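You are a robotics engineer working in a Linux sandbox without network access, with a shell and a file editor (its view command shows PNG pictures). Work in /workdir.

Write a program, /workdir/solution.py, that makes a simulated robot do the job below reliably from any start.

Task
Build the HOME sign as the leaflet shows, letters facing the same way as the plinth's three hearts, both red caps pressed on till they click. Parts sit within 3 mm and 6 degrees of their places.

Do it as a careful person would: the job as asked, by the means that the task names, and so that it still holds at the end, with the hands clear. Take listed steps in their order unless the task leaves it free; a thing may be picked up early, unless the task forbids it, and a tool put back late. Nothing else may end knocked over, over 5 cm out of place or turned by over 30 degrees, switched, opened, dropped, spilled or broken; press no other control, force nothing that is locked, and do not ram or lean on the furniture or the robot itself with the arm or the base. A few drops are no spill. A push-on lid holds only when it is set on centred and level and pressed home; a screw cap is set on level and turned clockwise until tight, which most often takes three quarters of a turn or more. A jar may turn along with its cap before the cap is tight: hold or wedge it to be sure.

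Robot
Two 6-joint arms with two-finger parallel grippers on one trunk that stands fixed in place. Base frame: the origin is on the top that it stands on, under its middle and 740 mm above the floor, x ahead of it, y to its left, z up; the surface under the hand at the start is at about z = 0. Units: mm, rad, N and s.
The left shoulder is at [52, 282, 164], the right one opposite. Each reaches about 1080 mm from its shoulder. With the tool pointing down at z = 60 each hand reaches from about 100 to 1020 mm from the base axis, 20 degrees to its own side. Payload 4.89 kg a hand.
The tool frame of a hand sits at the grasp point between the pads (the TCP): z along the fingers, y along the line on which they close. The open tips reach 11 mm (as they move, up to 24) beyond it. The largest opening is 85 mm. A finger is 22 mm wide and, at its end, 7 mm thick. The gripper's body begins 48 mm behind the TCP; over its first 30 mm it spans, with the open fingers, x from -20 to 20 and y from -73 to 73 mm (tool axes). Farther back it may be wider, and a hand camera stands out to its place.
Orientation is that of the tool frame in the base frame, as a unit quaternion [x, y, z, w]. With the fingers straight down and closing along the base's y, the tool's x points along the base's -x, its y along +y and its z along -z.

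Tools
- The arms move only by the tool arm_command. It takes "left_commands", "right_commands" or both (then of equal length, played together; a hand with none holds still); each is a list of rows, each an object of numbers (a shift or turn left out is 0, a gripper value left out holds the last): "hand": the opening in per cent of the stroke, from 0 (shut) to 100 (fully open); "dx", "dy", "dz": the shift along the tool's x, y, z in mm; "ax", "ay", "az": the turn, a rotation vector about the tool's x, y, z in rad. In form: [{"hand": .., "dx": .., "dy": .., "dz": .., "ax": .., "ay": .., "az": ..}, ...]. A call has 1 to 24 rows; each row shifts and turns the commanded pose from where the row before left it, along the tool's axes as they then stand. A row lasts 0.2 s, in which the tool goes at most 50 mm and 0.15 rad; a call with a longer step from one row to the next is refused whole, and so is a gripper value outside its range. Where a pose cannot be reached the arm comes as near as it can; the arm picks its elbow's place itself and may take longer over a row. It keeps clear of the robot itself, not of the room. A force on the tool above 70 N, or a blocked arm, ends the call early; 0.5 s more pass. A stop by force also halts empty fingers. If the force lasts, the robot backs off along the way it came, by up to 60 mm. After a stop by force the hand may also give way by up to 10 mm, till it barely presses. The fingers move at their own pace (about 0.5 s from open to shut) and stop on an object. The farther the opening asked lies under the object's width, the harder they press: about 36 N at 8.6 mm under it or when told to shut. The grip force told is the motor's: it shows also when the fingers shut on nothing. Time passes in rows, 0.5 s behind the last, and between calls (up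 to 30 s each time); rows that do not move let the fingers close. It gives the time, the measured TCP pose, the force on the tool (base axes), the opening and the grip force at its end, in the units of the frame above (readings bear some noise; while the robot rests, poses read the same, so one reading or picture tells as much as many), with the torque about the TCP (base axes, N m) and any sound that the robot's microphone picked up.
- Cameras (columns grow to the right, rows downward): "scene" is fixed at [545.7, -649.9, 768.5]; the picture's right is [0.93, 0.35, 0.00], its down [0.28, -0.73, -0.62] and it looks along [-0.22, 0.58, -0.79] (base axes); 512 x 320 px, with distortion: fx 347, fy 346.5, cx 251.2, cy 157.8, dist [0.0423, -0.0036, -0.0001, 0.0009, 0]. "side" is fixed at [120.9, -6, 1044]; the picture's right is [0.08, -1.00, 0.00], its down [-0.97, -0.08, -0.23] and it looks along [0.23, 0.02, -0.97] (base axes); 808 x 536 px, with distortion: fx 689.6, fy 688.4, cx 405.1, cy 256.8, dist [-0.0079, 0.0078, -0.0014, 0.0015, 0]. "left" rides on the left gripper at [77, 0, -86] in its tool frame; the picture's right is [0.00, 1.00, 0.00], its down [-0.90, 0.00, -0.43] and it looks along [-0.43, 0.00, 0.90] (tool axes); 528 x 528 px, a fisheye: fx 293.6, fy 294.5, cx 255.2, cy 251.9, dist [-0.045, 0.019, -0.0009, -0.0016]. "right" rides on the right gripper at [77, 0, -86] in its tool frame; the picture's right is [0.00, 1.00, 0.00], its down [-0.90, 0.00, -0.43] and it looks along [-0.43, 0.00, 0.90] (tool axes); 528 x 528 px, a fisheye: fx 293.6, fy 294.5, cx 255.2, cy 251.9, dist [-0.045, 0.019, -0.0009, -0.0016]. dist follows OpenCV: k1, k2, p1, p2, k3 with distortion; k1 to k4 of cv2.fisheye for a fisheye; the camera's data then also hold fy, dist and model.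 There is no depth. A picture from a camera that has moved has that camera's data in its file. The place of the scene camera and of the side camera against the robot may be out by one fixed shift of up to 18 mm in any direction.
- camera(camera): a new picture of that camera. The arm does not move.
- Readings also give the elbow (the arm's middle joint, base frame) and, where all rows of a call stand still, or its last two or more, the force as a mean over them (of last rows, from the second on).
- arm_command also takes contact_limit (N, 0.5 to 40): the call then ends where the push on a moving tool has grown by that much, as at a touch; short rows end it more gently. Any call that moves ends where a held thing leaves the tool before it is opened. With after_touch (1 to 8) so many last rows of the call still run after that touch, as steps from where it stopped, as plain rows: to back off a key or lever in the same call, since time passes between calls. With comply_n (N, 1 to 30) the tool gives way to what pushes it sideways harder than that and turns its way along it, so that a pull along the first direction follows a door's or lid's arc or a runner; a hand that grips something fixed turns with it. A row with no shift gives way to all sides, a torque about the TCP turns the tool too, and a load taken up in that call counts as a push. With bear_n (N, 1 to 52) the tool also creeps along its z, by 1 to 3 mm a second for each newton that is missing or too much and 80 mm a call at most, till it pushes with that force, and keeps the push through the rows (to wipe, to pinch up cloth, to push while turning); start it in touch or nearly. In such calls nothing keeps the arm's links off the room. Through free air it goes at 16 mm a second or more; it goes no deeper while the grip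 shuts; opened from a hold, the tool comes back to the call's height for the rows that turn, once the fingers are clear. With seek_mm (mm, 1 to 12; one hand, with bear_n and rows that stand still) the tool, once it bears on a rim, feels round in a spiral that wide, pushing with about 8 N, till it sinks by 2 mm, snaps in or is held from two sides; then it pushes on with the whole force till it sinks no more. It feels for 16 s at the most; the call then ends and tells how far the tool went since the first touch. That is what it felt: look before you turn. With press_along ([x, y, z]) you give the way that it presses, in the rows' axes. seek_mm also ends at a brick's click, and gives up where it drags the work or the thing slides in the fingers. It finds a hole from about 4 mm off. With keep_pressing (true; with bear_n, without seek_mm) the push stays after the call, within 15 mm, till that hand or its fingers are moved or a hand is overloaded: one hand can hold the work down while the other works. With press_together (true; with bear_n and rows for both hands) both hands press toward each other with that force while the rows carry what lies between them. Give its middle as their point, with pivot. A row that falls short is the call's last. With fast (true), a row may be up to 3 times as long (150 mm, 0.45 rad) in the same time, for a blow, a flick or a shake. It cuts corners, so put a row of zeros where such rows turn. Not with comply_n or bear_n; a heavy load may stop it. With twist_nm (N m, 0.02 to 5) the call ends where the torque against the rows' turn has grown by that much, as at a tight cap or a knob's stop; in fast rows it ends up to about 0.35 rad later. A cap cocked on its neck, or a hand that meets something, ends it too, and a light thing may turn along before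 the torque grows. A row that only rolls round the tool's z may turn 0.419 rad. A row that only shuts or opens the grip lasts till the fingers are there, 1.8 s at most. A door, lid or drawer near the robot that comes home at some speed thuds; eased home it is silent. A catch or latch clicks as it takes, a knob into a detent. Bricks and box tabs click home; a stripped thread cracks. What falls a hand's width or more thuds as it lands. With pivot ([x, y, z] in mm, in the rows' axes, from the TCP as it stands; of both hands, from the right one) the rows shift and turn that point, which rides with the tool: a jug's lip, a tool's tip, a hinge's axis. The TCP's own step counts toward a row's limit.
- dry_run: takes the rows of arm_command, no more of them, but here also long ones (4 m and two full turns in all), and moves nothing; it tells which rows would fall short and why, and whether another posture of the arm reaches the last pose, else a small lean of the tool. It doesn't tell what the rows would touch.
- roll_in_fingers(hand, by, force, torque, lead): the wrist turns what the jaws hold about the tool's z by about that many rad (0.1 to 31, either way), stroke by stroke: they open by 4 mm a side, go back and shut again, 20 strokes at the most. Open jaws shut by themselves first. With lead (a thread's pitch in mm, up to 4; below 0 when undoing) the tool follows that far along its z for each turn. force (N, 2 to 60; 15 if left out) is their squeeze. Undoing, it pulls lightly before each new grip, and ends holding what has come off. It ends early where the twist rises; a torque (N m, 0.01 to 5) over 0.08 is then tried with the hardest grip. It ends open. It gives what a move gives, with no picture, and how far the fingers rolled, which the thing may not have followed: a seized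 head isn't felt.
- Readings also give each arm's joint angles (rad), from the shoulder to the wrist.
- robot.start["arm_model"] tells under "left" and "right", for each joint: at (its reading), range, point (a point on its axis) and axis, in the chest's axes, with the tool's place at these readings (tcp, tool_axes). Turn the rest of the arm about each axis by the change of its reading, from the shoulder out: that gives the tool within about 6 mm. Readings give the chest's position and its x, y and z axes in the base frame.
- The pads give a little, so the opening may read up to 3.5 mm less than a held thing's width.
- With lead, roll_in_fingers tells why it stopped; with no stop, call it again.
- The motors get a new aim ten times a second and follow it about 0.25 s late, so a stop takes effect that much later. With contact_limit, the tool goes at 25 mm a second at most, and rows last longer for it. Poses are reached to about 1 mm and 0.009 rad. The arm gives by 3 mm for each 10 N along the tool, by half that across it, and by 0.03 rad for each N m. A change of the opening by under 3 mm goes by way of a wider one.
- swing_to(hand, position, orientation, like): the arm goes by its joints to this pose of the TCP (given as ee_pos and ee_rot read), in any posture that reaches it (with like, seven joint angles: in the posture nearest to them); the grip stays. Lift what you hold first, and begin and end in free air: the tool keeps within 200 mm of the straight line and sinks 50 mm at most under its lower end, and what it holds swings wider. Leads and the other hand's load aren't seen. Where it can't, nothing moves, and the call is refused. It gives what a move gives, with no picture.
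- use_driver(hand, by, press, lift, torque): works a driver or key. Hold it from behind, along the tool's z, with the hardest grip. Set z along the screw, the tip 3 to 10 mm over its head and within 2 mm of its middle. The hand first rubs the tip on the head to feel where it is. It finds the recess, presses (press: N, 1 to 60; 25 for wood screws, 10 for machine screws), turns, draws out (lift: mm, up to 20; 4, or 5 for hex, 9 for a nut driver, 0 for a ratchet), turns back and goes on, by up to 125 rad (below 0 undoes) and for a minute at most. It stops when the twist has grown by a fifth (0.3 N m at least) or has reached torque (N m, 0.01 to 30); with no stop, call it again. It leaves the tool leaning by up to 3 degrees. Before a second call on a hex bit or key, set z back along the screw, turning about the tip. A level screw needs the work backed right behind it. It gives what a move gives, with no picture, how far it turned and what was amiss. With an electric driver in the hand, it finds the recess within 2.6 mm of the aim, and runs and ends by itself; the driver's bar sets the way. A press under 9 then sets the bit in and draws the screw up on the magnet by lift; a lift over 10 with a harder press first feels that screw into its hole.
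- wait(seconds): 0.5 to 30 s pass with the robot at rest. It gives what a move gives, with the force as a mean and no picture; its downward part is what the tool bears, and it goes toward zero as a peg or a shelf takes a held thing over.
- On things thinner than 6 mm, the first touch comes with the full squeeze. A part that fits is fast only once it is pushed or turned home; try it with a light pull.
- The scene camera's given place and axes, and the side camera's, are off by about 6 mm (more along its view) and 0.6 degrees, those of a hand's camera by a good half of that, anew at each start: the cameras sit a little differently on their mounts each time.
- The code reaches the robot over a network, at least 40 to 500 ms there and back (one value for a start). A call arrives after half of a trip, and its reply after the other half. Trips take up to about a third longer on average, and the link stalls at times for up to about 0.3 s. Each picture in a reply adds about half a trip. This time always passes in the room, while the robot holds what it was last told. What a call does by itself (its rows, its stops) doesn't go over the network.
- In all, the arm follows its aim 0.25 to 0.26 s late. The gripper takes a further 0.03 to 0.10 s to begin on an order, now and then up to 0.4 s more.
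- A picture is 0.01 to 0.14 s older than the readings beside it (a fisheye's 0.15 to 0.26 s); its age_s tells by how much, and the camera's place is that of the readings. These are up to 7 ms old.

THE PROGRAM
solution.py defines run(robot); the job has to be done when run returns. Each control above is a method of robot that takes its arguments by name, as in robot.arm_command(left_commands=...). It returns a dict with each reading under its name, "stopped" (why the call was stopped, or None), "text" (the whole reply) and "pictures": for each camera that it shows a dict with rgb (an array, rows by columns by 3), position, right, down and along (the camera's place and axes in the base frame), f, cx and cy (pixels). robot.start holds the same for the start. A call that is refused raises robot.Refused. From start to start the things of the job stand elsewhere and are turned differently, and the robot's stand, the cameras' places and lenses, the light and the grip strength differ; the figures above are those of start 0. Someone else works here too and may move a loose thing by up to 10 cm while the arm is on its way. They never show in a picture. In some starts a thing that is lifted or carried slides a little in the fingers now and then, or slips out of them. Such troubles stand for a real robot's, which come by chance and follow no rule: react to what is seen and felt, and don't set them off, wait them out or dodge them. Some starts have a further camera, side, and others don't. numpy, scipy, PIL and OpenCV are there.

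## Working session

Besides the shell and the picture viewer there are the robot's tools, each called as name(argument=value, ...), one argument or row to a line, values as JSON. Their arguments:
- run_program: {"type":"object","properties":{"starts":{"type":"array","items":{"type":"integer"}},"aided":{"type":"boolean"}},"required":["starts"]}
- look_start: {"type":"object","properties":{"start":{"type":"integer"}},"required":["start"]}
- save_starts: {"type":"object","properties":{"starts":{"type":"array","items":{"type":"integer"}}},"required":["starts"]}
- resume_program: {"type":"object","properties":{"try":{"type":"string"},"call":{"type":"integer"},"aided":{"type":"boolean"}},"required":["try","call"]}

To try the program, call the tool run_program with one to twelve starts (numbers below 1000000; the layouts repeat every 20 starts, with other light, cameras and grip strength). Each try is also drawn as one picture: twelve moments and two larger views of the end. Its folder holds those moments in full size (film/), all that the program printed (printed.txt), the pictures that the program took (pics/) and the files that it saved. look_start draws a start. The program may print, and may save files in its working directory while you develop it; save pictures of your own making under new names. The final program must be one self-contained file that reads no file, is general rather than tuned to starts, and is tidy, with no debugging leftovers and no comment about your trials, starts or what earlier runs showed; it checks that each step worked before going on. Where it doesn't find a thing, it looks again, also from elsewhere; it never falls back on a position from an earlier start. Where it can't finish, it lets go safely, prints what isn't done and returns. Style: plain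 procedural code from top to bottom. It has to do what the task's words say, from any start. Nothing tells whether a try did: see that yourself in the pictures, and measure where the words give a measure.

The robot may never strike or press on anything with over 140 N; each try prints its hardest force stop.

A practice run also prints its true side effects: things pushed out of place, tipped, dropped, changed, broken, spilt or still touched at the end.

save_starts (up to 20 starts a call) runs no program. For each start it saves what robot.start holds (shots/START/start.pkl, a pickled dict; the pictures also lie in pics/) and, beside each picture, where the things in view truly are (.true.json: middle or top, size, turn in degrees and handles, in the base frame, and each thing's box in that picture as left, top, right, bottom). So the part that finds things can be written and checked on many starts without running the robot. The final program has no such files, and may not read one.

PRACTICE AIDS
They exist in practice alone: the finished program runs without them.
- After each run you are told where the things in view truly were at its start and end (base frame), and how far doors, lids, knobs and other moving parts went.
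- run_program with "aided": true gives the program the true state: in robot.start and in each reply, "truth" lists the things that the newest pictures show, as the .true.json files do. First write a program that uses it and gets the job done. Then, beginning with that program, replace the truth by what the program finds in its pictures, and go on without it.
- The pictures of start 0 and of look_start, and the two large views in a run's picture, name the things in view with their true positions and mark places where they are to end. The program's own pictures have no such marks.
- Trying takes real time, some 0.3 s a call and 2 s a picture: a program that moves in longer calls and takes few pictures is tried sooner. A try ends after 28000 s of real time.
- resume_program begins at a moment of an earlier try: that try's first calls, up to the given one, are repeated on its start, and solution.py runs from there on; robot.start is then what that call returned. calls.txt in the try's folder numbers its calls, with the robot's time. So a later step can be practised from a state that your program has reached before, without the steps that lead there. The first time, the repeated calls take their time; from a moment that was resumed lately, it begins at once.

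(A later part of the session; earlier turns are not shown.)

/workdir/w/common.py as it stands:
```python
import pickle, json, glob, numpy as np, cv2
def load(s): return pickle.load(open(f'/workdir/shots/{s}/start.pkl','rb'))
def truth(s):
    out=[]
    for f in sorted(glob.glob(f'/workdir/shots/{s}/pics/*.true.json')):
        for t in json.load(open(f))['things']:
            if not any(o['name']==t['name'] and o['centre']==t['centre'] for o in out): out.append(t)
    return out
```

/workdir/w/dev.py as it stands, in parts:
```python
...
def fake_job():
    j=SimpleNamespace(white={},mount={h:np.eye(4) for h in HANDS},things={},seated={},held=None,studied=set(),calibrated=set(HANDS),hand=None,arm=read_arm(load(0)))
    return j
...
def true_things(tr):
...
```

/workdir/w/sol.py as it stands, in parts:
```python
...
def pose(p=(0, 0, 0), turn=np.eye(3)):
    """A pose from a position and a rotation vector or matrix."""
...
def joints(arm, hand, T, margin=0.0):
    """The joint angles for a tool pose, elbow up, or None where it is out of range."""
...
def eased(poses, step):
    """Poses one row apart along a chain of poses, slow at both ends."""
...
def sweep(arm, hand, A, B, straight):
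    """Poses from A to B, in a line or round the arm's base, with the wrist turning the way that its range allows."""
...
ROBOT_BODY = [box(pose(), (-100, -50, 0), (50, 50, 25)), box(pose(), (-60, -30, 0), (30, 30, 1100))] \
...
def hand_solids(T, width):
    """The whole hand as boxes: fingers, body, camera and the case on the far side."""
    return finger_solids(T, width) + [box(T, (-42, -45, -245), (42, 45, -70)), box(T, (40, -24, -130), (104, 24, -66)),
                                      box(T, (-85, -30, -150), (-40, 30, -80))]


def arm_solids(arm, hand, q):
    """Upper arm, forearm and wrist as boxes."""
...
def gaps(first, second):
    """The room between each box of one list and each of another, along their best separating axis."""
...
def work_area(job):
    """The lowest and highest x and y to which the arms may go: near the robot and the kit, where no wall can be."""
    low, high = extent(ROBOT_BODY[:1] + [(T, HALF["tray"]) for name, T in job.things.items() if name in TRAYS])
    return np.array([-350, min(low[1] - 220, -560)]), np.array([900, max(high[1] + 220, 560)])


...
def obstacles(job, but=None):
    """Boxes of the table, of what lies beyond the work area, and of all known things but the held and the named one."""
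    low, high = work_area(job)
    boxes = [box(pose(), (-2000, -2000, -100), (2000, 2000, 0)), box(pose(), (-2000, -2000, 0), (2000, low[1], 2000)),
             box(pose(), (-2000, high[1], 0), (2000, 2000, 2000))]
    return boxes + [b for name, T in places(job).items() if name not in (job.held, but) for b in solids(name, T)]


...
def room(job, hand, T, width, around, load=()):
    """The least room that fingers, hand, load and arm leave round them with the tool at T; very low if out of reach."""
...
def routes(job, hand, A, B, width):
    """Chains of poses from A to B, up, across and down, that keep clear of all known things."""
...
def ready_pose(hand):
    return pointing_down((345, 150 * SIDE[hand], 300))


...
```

run_program(
  starts=[100,101,102,103,104,105,106,107,108,109,110,111],
  aided=true,
)

```text
start 100: the program ran to its end; ended at 548 s after 382 calls; force stops 0; side effects: none; picture: runs/017_start100/film.png
truly, at the start (base frame, mm): sign plinth middle [315.0, -43.0, 50.0], turned -90.0 degrees; black letter block middle [346.0, 219.0, 27.0], turned -91.0 degrees; white letter block middle [355.0, 322.0, 27.0], turned 76.0 degrees; blue letter block middle [477.0, 31.0, 22.0], turned 43.0 degrees; purple letter block middle [435.0, 158.0, 27.0], turned -37.0 degrees; sign rail middle [379.0, -346.0, 19.0], turned 37.0 degrees; red dowel cap middle [427.0, -69.0, 10.0], turned -30.0 degrees; red dowel cap middle [231.0, -95.0, 10.0], turned 62.0 degrees; sign leaflet middle [639.0, -76.0, 133.0], turned -89.0 degrees; letter tray middle [361.0, 244.0, 8.0], turned -90.0 degrees; rail tray middle [338.0, -386.0, 8.0], turned -100.0 degrees
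truly, at the end (base frame, mm): sign plinth middle [314.0, -43.0, 50.0], turned -90.0 degrees; black letter block middle [314.0, 34.0, 56.0], turned -90.0 degrees; white letter block middle [314.0, -18.0, 56.0], turned -90.0 degrees; blue letter block middle [314.0, -70.0, 56.0], turned -90.0 degrees; purple letter block middle [315.0, -121.0, 56.0], turned -90.0 degrees; sign rail middle [314.0, -43.0, 84.0], turned 90.0 degrees; red dowel cap middle [314.0, 35.0, 101.0], turned -27.0 degrees; red dowel cap middle [314.0, -121.0, 101.0], turned 91.0 degrees; sign leaflet middle [639.0, -76.0, 133.0], turned -89.0 degrees; rail tray middle [338.0, -386.0, 8.0], turned -100.0 degrees
the left hand did not arrive: stopped in row 9 (left hand): the held thing left the tool; the commanded pose is now the measured one
the sign is built

start 101: the program ran to its end; ended at 582 s after 405 calls; force stops 0; side effects: none; picture: runs/017_start101/film.png
truly, at the start (base frame, mm): sign plinth middle [315.0, -105.0, 50.0], turned -90.0 degrees; black letter block middle [481.0, -136.0, 22.0], turned 18.0 degrees; white letter block middle [358.0, 102.0, 27.0], turned -161.0 degrees; blue letter block middle [216.0, -28.0, 22.0], turned -81.0 degrees; purple letter block middle [230.0, 271.0, 27.0], turned 112.0 degrees; sign rail middle [405.0, -396.0, 19.0], turned 96.0 degrees; red dowel cap middle [234.0, -332.0, 15.0], turned -74.0 degrees; red dowel cap middle [252.0, -423.0, 15.0], turned 140.0 degrees; sign leaflet middle [638.0, -105.0, 133.0], turned -90.0 degrees; letter tray middle [350.0, 185.0, 8.0], turned -90.0 degrees; rail tray middle [358.0, -392.0, 8.0], turned -93.0 degrees
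truly, at the end (base frame, mm): sign plinth middle [315.0, -105.0, 50.0], turned -90.0 degrees; black letter block middle [315.0, -28.0, 56.0], turned -90.0 degrees; white letter block middle [316.0, -79.0, 56.0], turned -90.0 degrees; blue letter block middle [316.0, -131.0, 56.0], turned -90.0 degrees; purple letter block middle [315.0, -184.0, 56.0], turned -90.0 degrees; sign rail middle [316.0, -104.0, 84.0], turned 90.0 degrees; red dowel cap middle [315.0, -27.0, 101.0], turned -67.0 degrees; red dowel cap middle [315.0, -183.0, 101.0], turned 145.0 degrees; letter tray middle [350.0, 185.0, 8.0], turned -90.0 degrees; sign leaflet middle [638.0, -105.0, 133.0], turned -90.0 degrees
the sign is built

start 102: the program ran to its end; ended at 725 s after 452 calls; force stops 0; side effects: none; picture: runs/017_start102/film.png
truly, at the start (base frame, mm): sign plinth middle [312.0, -212.0, 50.0], turned -91.0 degrees; black letter block middle [403.0, -152.0, 22.0], turned -92.0 degrees; white letter block middle [325.0, 40.0, 27.0], turned 118.0 degrees; blue letter block middle [469.0, -100.0, 22.0], turned 102.0 degrees; purple letter block middle [326.0, 172.0, 27.0], turned -53.0 degrees; sign rail middle [368.0, -564.0, 15.0], turned -48.0 degrees; red dowel cap middle [401.0, -267.0, 10.0], turned -127.0 degrees; red dowel cap middle [189.0, -174.0, 10.0], turned 36.0 degrees; letter tray middle [356.0, 112.0, 8.0], turned -88.0 degrees; sign leaflet middle [642.0, -256.0, 133.0], turned -90.0 degrees; rail tray middle [311.0, -535.0, 8.0], turned -95.0 degrees
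truly, at the end (base frame, mm): sign plinth middle [313.0, -211.0, 50.0], turned -90.0 degrees; black letter block middle [314.0, -133.0, 56.0], turned -90.0 degrees; white letter block middle [313.0, -186.0, 56.0], turned -91.0 degrees; blue letter block middle [312.0, -238.0, 56.0], turned -91.0 degrees; purple letter block middle [313.0, -290.0, 56.0], turned -91.0 degrees; sign rail middle [313.0, -211.0, 84.0], turned -90.0 degrees; red dowel cap middle [312.0, -289.0, 101.0], turned -123.0 degrees; red dowel cap middle [314.0, -133.0, 101.0], turned 26.0 degrees; sign leaflet middle [642.0, -256.0, 133.0], turned -90.0 degrees; letter tray middle [356.0, 112.0, 8.0], turned -88.0 degrees
the M block did not go down on its dowel
the E block is not where it was
the sign is built

start 103: the program ran to its end; ended at 1394 s after 594 calls; force stops 0; side effects: none; picture: runs/017_start103/film.png
truly, at the start (base frame, mm): sign plinth middle [224.0, -92.0, 50.0], turned -4.0 degrees; black letter block middle [470.0, 63.0, 27.0], turned -71.0 degrees; white letter block middle [383.0, 244.0, 27.0], turned 27.0 degrees; blue letter block middle [402.0, 148.0, 27.0], turned 98.0 degrees; purple letter block middle [280.0, 84.0, 27.0], turned -73.0 degrees; sign rail middle [327.0, -370.0, 18.0], turned 162.0 degrees; red dowel cap middle [315.0, -198.0, 10.0], turned -85.0 degrees; red dowel cap middle [202.0, -519.0, 15.0], turned -133.0 degrees; sign leaflet middle [645.0, -125.0, 133.0], turned -90.0 degrees; letter tray middle [357.0, 167.0, 8.0], turned -90.0 degrees; rail tray middle [349.0, -426.0, 8.0], turned -95.0 degrees
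truly, at the end (base frame, mm): sign plinth middle [224.0, -92.0, 50.0], turned -4.0 degrees; black letter block middle [470.0, 63.0, 27.0], turned -71.0 degrees; white letter block middle [383.0, 244.0, 27.0], turned 27.0 degrees; blue letter block middle [402.0, 148.0, 27.0], turned 98.0 degrees; purple letter block middle [280.0, 84.0, 27.0], turned -73.0 degrees; sign rail middle [327.0, -370.0, 18.0], turned 162.0 degrees; red dowel cap middle [315.0, -198.0, 10.0], turned -85.0 degrees; red dowel cap middle [202.0, -519.0, 15.0], turned -133.0 degrees; letter tray middle [357.0, 167.0, 8.0], turned -90.0 degrees
 free way to [ 345. -150.  300.]
the right hand has no free way to [ 345. -150.  300.]
the right hand has no free way to [ 345. -150.  300.]
the right hand has no free way to [ 345. -150.  300.]
the right hand has no free way to [ 345. -150.  300.]
the right hand has no free way to [ 345. -150.  300.]
the right hand has no free way to [ 345. -150.  300.]
the right hand has no free way to [ 345. -150.  300.]
the right hand has no free way to [ 345. -150.  300.]
the right hand has no free way to [ 345. -150.  300.]
the right hand has no free way to [ 345. -150.  300.]
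the right hand has no free way to [ 345. -150.  300.]
the right hand has no free way to [ 345. -150.  300.]
the right hand has no free way to [ 345. -150.  300.]
the right hand has no free way to [ 345. -150.  300.]
the right hand has no free way to [ 345. -150.  300.]
the right hand has no free way to [ 345. -150.  300.]
the right hand has no free way to [ 345. -150.  300.]
the right hand has no free way to [ 345. -150.  300.]
the right hand has no free way to [ 345. -150.  300.]
the right hand has no free way to [ 345. -150.  300.]
the right hand has no free way to [ 345. -150.  300.]
the right hand has no free way to [ 345. -150.  300.]
the right hand has no free way to [ 345. -150.  300.]
the right hand has no free way to [ 345. -150.  300.]
the right hand has no free way to [ 345. -150.  300.]
the right hand has no free way to [ 345. -150.  300.]
the right hand has no free way to [ 345. -150.  300.]
the right hand has no free way to [ 345. -150.  300.]
the right hand has no free way to [ 345. -150.  300.]
the right hand has no free way to [ 345. -150.  300.]
the right hand has no free way to [ 345. -150.  300.]
the right hand has no free way to [ 345. -150.  300.]
the right hand has no free way to [ 345. -150.  300.]
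the right hand has no free way to [ 345. -150.  300.]
the right hand has no free way to [ 345. -150.  300.]
the right hand has no free way to [ 345. -150.  300.]
the right hand has no free way to [ 345. -150.  300.]
the right hand has no free way to [ 345. -150.  300.]
the right hand has no free way to [ 345. -150.  300.]
the right hand has no free way to [ 345. -150.  300.]
the right hand has no free way to [ 345. -150.  300.]
the right hand has no free way to [ 345. -150.  300.]
the right hand has no free way to [ 345. -150.  300.]
the right hand has no free way to [ 345. -150.  300.]
not done: H block, heart block, M block, E block, rail, first cap, second cap not in place

start 104: the program ran to its end; ended at 1363 s after 850 calls; force stops 0; side effects: none; picture: runs/017_start104/film.png
truly, at the start (base frame, mm): sign plinth middle [336.0, 3.0, 50.0], turned -77.0 degrees; black letter block middle [210.0, -21.0, 22.0], turned -90.0 degrees; white letter block middle [447.0, 214.0, 27.0], turned -116.0 degrees; blue letter block middle [241.0, 420.0, 27.0], turned 11.0 degrees; purple letter block middle [218.0, 348.0, 27.0], turned 88.0 degrees; sign rail middle [283.0, -310.0, 11.0], turned 90.0 degrees; red dowel cap middle [396.0, -287.0, 15.0], turned -117.0 degrees; red dowel cap middle [408.0, -349.0, 15.0], turned 8.0 degrees; sign leaflet middle [628.0, -111.0, 133.0], turned -86.0 degrees; letter tray middle [324.0, 321.0, 8.0], turned -92.0 degrees; rail tray middle [336.0, -293.0, 8.0], turned -92.0 degrees
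truly, at the end (base frame, mm): sign plinth middle [336.0, 3.0, 50.0], turned -77.0 degrees; black letter block middle [318.0, 78.0, 56.0], turned -77.0 degrees; white letter block middle [331.0, 28.0, 56.0], turned -77.0 degrees; blue letter block middle [343.0, -23.0, 56.0], turned -77.0 degrees; purple letter block middle [440.0, 79.0, 22.0], turned 90.0 degrees; sign rail middle [283.0, -310.0, 11.0], turned 90.0 degrees; red dowel cap middle [396.0, -287.0, 15.0], turned -117.0 degrees; red dowel cap middle [408.0, -349.0, 15.0], turned 8.0 degrees; rail tray middle [336.0, -293.0, 8.0], turned -92.0 degrees; sign leaflet middle [628.0, -111.0, 133.0], turned -86.0 degrees
the plinth has moved
the plinth's hearts are not to be seen
the plinth's hearts are not to be seen
the plinth's hearts are not to be seen
the plinth's hearts are not to be seen
the plinth's hearts are not to be seen
the plinth's hearts are not to be seen
the plinth's hearts are not to be seen
the plinth's hearts are not to be seen
the plinth's hearts are not to be seen
the plinth's hearts are not to be seen
the plinth's hearts are not to be seen
the plinth's hearts are not to be seen
the plinth's hearts are not to be seen
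the plinth's hearts are not to be seen
the plinth's hearts are not to be seen
the plinth's hearts are not to be seen
the plinth's hearts are not to be seen
the plinth's hearts are not to be seen
the plinth's hearts are not to be seen
the plinth's hearts are not to be seen
the plinth's hearts are not to be seen
the plinth's hearts are not to be seen
the plinth's hearts are not to be seen
the plinth's hearts are not to be seen
the plinth's hearts are not to be seen
the plinth's hearts are not to be seen
the plinth's hearts are not to be seen
the plinth's hearts are not to be seen
the plinth's hearts are not to be seen
not done: E block, rail, first cap, second cap not in place

start 105: the program ran to its end; ended at 757 s after 488 calls; force stops 0; side effects: none; picture: runs/017_start105/film.png
truly, at the start (base frame, mm): sign plinth middle [277.0, -147.0, 50.0], turned 24.0 degrees; black letter block middle [316.0, 228.0, 27.0], turned -59.0 degrees; white letter block middle [253.0, 141.0, 27.0], turned 21.0 degrees; blue letter block middle [476.0, -159.0, 22.0], turned -125.0 degrees; purple letter block middle [256.0, 286.0, 27.0], turned 81.0 degrees; sign rail middle [424.0, -365.0, 15.0], turned 122.0 degrees; red dowel cap middle [219.0, -348.0, 15.0], turned -174.0 degrees; red dowel cap middle [299.0, -379.0, 15.0], turned 174.0 degrees; sign leaflet middle [638.0, -105.0, 133.0], turned -90.0 degrees; rail tray middle [350.0, -395.0, 8.0], turned -90.0 degrees; letter tray middle [339.0, 209.0, 8.0], turned -103.0 degrees
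truly, at the end (base frame, mm): sign plinth middle [278.0, -147.0, 50.0], turned 24.0 degrees; black letter block middle [208.0, -179.0, 56.0], turned 24.0 degrees; white letter block middle [255.0, -157.0, 56.0], turned 24.0 degrees; blue letter block middle [302.0, -136.0, 56.0], turned 25.0 degrees; purple letter block middle [349.0, -114.0, 56.0], turned 24.0 degrees; sign rail middle [279.0, -146.0, 84.0], turned -156.0 degrees; red dowel cap middle [349.0, -115.0, 101.0], turned -180.0 degrees; red dowel cap middle [207.0, -179.0, 101.0], turned 161.0 degrees; letter tray middle [339.0, 209.0, 8.0], turned -103.0 degrees; sign leaflet middle [638.0, -105.0, 133.0], turned -90.0 degrees
the right hand did not arrive: stopped in row 9 (right hand): the held thing left the tool; the commanded pose is now the measured one
the rail did not go down on its dowel
the sign is built

start 106: the program ran to its end; ended at 699 s after 431 calls; force stops 0; side effects: none; picture: runs/017_start106/film.png
truly, at the start (base frame, mm): sign plinth middle [246.0, -52.0, 50.0], turned 8.0 degrees; black letter block middle [402.0, 340.0, 27.0], turned -167.0 degrees; white letter block middle [190.0, 81.0, 22.0], turned -142.0 degrees; blue letter block middle [237.0, 287.0, 27.0], turned -44.0 degrees; purple letter block middle [323.0, 375.0, 27.0], turned -38.0 degrees; sign rail middle [315.0, -388.0, 11.0], turned -179.0 degrees; red dowel cap middle [283.0, -305.0, 15.0], turned -178.0 degrees; red dowel cap middle [500.0, -126.0, 10.0], turned -96.0 degrees; sign leaflet middle [638.0, -5.0, 133.0], turned -90.0 degrees; letter tray middle [360.0, 278.0, 8.0], turned -92.0 degrees; rail tray middle [331.0, -319.0, 8.0], turned -86.0 degrees
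truly, at the end (base frame, mm): sign plinth middle [246.0, -53.0, 50.0], turned 7.0 degrees; black letter block middle [169.0, -62.0, 56.0], turned 7.0 degrees; white letter block middle [220.0, -56.0, 56.0], turned 7.0 degrees; blue letter block middle [272.0, -50.0, 56.0], turned 7.0 degrees; purple letter block middle [323.0, -43.0, 56.0], turned 8.0 degrees; sign rail middle [245.0, -52.0, 84.0], turned -172.0 degrees; red dowel cap middle [169.0, -63.0, 100.0], turned -170.0 degrees; red dowel cap middle [323.0, -43.0, 101.0], turned -103.0 degrees; rail tray middle [331.0, -319.0, 8.0], turned -86.0 degrees; sign leaflet middle [638.0, -5.0, 133.0], turned -90.0 degrees
the left hand did not arrive: stopped in row 8 (left hand): the held thing left the tool; the commanded pose is now the measured one
the sign is built

start 107: the program ran to its end; ended at 606 s after 399 calls; force stops 0; side effects: none; picture: runs/017_start107/film.png
truly, at the start (base frame, mm): sign plinth middle [368.0, -110.0, 50.0], turned -12.0 degrees; black letter block middle [318.0, 147.0, 27.0], turned 155.0 degrees; white letter block middle [352.0, 316.0, 27.0], turned 139.0 degrees; blue letter block middle [255.0, 5.0, 22.0], turned -49.0 degrees; purple letter block middle [257.0, 294.0, 27.0], turned 41.0 degrees; sign rail middle [315.0, -457.0, 16.0], turned 15.0 degrees; red dowel cap middle [230.0, -310.0, 15.0], turned -88.0 degrees; red dowel cap middle [208.0, -355.0, 15.0], turned -130.0 degrees; sign leaflet middle [644.0, -44.0, 133.0], turned -90.0 degrees
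truly, at the end (base frame, mm): sign plinth middle [368.0, -111.0, 50.0], turned -12.0 degrees; black letter block middle [291.0, -95.0, 56.0], turned -12.0 degrees; white letter block middle [342.0, -105.0, 56.0], turned -12.0 degrees; blue letter block middle [393.0, -117.0, 56.0], turned -12.0 degrees; purple letter block middle [443.0, -127.0, 56.0], turned -11.0 degrees; sign rail middle [368.0, -111.0, 84.0], turned -11.0 degrees; red dowel cap middle [444.0, -126.0, 101.0], turned -87.0 degrees; red dowel cap middle [291.0, -95.0, 101.0], turned -139.0 degrees; letter tray middle [344.0, 224.0, 8.0], turned -81.0 degrees; sign leaflet middle [644.0, -44.0, 133.0], turned -90.0 degrees
the sign is built

start 108: the program ran to its end; ended at 754 s after 410 calls; force stops 0; side effects: none; picture: runs/017_start108/film.png
truly, at the start (base frame, mm): sign plinth middle [386.0, 40.0, 50.0], turned 3.0 degrees; black letter block middle [159.0, 113.0, 22.0], turned 160.0 degrees; white letter block middle [252.0, 258.0, 27.0], turned 59.0 degrees; blue letter block middle [394.0, 276.0, 27.0], turned 0.0 degrees; purple letter block middle [290.0, 366.0, 27.0], turned -55.0 degrees; sign rail middle [324.0, -93.0, 6.0], turned -18.0 degrees; red dowel cap middle [256.0, -385.0, 15.0], turned 93.0 degrees; red dowel cap middle [490.0, -209.0, 15.0], turned -14.0 degrees; sign leaflet middle [647.0, 12.0, 133.0], turned -90.0 degrees; rail tray middle [365.0, -298.0, 8.0], turned -90.0 degrees; letter tray middle [329.0, 269.0, 8.0], turned -93.0 degrees
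truly, at the end (base frame, mm): sign plinth middle [385.0, 39.0, 50.0], turned 3.0 degrees; black letter block middle [306.0, 35.0, 56.0], turned 3.0 degrees; white letter block middle [359.0, 37.0, 56.0], turned 3.0 degrees; blue letter block middle [410.0, 40.0, 56.0], turned 3.0 degrees; purple letter block middle [462.0, 44.0, 56.0], turned 3.0 degrees; sign rail middle [384.0, 40.0, 84.0], turned 3.0 degrees; red dowel cap middle [307.0, 35.0, 101.0], turned 102.0 degrees; red dowel cap middle [463.0, 44.0, 101.0], turned -11.0 degrees; rail tray middle [365.0, -298.0, 8.0], turned -90.0 degrees; sign leaflet middle [647.0, 12.0, 133.0], turned -90.0 degrees
the heart block is not where it was
the sign is built

start 109: the program ran to its end; ended at 659 s after 382 calls; force stops 0; side effects: none; picture: runs/017_start109/film.png
truly, at the start (base frame, mm): sign plinth middle [191.0, -182.0, 50.0], turned 163.0 degrees; black letter block middle [170.0, 178.0, 27.0], turned 44.0 degrees; white letter block middle [397.0, -21.0, 22.0], turned -93.0 degrees; blue letter block middle [360.0, 141.0, 27.0], turned 89.0 degrees; purple letter block middle [267.0, 285.0, 27.0], turned -129.0 degrees; sign rail middle [338.0, -486.0, 19.0], turned -105.0 degrees; red dowel cap middle [261.0, -36.0, 10.0], turned 31.0 degrees; red dowel cap middle [420.0, -251.0, 10.0], turned -161.0 degrees; sign leaflet middle [569.0, -238.0, 133.0], turned -90.0 degrees; rail tray middle [294.0, -481.0, 8.0], turned -90.0 degrees; letter tray middle [262.0, 182.0, 8.0], turned -98.0 degrees
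truly, at the end (base frame, mm): sign plinth middle [192.0, -182.0, 50.0], turned 163.0 degrees; black letter block middle [266.0, -204.0, 56.0], turned 163.0 degrees; white letter block middle [217.0, -189.0, 56.0], turned 163.0 degrees; blue letter block middle [167.0, -174.0, 56.0], turned 163.0 degrees; purple letter block middle [117.0, -160.0, 56.0], turned 164.0 degrees; sign rail middle [192.0, -181.0, 84.0], turned -17.0 degrees; red dowel cap middle [266.0, -204.0, 101.0], turned 45.0 degrees; red dowel cap middle [117.0, -159.0, 101.0], turned -161.0 degrees; sign leaflet middle [569.0, -238.0, 133.0], turned -90.0 degrees; rail tray middle [294.0, -481.0, 8.0], turned -90.0 degrees
the E block did not go down on its dowel
the sign is built

start 110: the program ran to its end; ended at 560 s after 374 calls; force stops 0; side effects: none; picture: runs/017_start110/film.png
truly, at the start (base frame, mm): sign plinth middle [214.0, -90.0, 50.0], turned 50.0 degrees; black letter block middle [398.0, 4.0, 22.0], turned -126.0 degrees; white letter block middle [330.0, 243.0, 27.0], turned -63.0 degrees; blue letter block middle [406.0, -161.0, 22.0], turned -93.0 degrees; purple letter block middle [222.0, 125.0, 27.0], turned -177.0 degrees; sign rail middle [333.0, -356.0, 17.0], turned -151.0 degrees; red dowel cap middle [279.0, -460.0, 15.0], turned 94.0 degrees; red dowel cap middle [207.0, -425.0, 15.0], turned -110.0 degrees; sign leaflet middle [589.0, -83.0, 133.0], turned -90.0 degrees; letter tray middle [303.0, 222.0, 8.0], turned -94.0 degrees
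truly, at the end (base frame, mm): sign plinth middle [215.0, -90.0, 50.0], turned 50.0 degrees; black letter block middle [165.0, -150.0, 56.0], turned 50.0 degrees; white letter block middle [198.0, -110.0, 56.0], turned 50.0 degrees; blue letter block middle [232.0, -70.0, 56.0], turned 50.0 degrees; purple letter block middle [265.0, -29.0, 56.0], turned 50.0 degrees; sign rail middle [215.0, -90.0, 84.0], turned 50.0 degrees; red dowel cap middle [265.0, -30.0, 101.0], turned 88.0 degrees; red dowel cap middle [165.0, -150.0, 101.0], turned -110.0 degrees; sign leaflet middle [589.0, -83.0, 133.0], turned -90.0 degrees; rail tray middle [311.0, -381.0, 8.0], turned -88.0 degrees
the sign is built

start 111: the program ran to its end; ended at 694 s after 491 calls; force stops 0; side effects: none; picture: runs/017_start111/film.png
truly, at the start (base frame, mm): sign plinth middle [145.0, -220.0, 50.0], turned 141.0 degrees; black letter block middle [436.0, 159.0, 27.0], turned 90.0 degrees; white letter block middle [452.0, 6.0, 27.0], turned -173.0 degrees; blue letter block middle [435.0, -125.0, 22.0], turned 156.0 degrees; purple letter block middle [222.0, 49.0, 27.0], turned 155.0 degrees; sign rail middle [342.0, -484.0, 19.0], turned 160.0 degrees; red dowel cap middle [341.0, -324.0, 10.0], turned 1.0 degrees; red dowel cap middle [445.0, -206.0, 10.0], turned 43.0 degrees; sign leaflet middle [643.0, -171.0, 133.0], turned -91.0 degrees; rail tray middle [318.0, -547.0, 8.0], turned -73.0 degrees; letter tray middle [337.0, 99.0, 8.0], turned -99.0 degrees
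truly, at the end (base frame, mm): sign plinth middle [145.0, -220.0, 50.0], turned 141.0 degrees; black letter block middle [206.0, -268.0, 56.0], turned 141.0 degrees; white letter block middle [165.0, -237.0, 56.0], turned 141.0 degrees; blue letter block middle [125.0, -204.0, 56.0], turned 141.0 degrees; purple letter block middle [85.0, -171.0, 56.0], turned 141.0 degrees; sign rail middle [144.0, -220.0, 84.0], turned 141.0 degrees; red dowel cap middle [84.0, -171.0, 101.0], turned -13.0 degrees; red dowel cap middle [206.0, -269.0, 101.0], turned 43.0 degrees; sign leaflet middle [643.0, -171.0, 133.0], turned -91.0 degrees; letter tray middle [337.0, 99.0, 8.0], turned -99.0 degrees
the right hand did not arrive: stopped in row 9 (right hand): the held thing left the tool; the commanded pose is now the measured one
the sign is built
```

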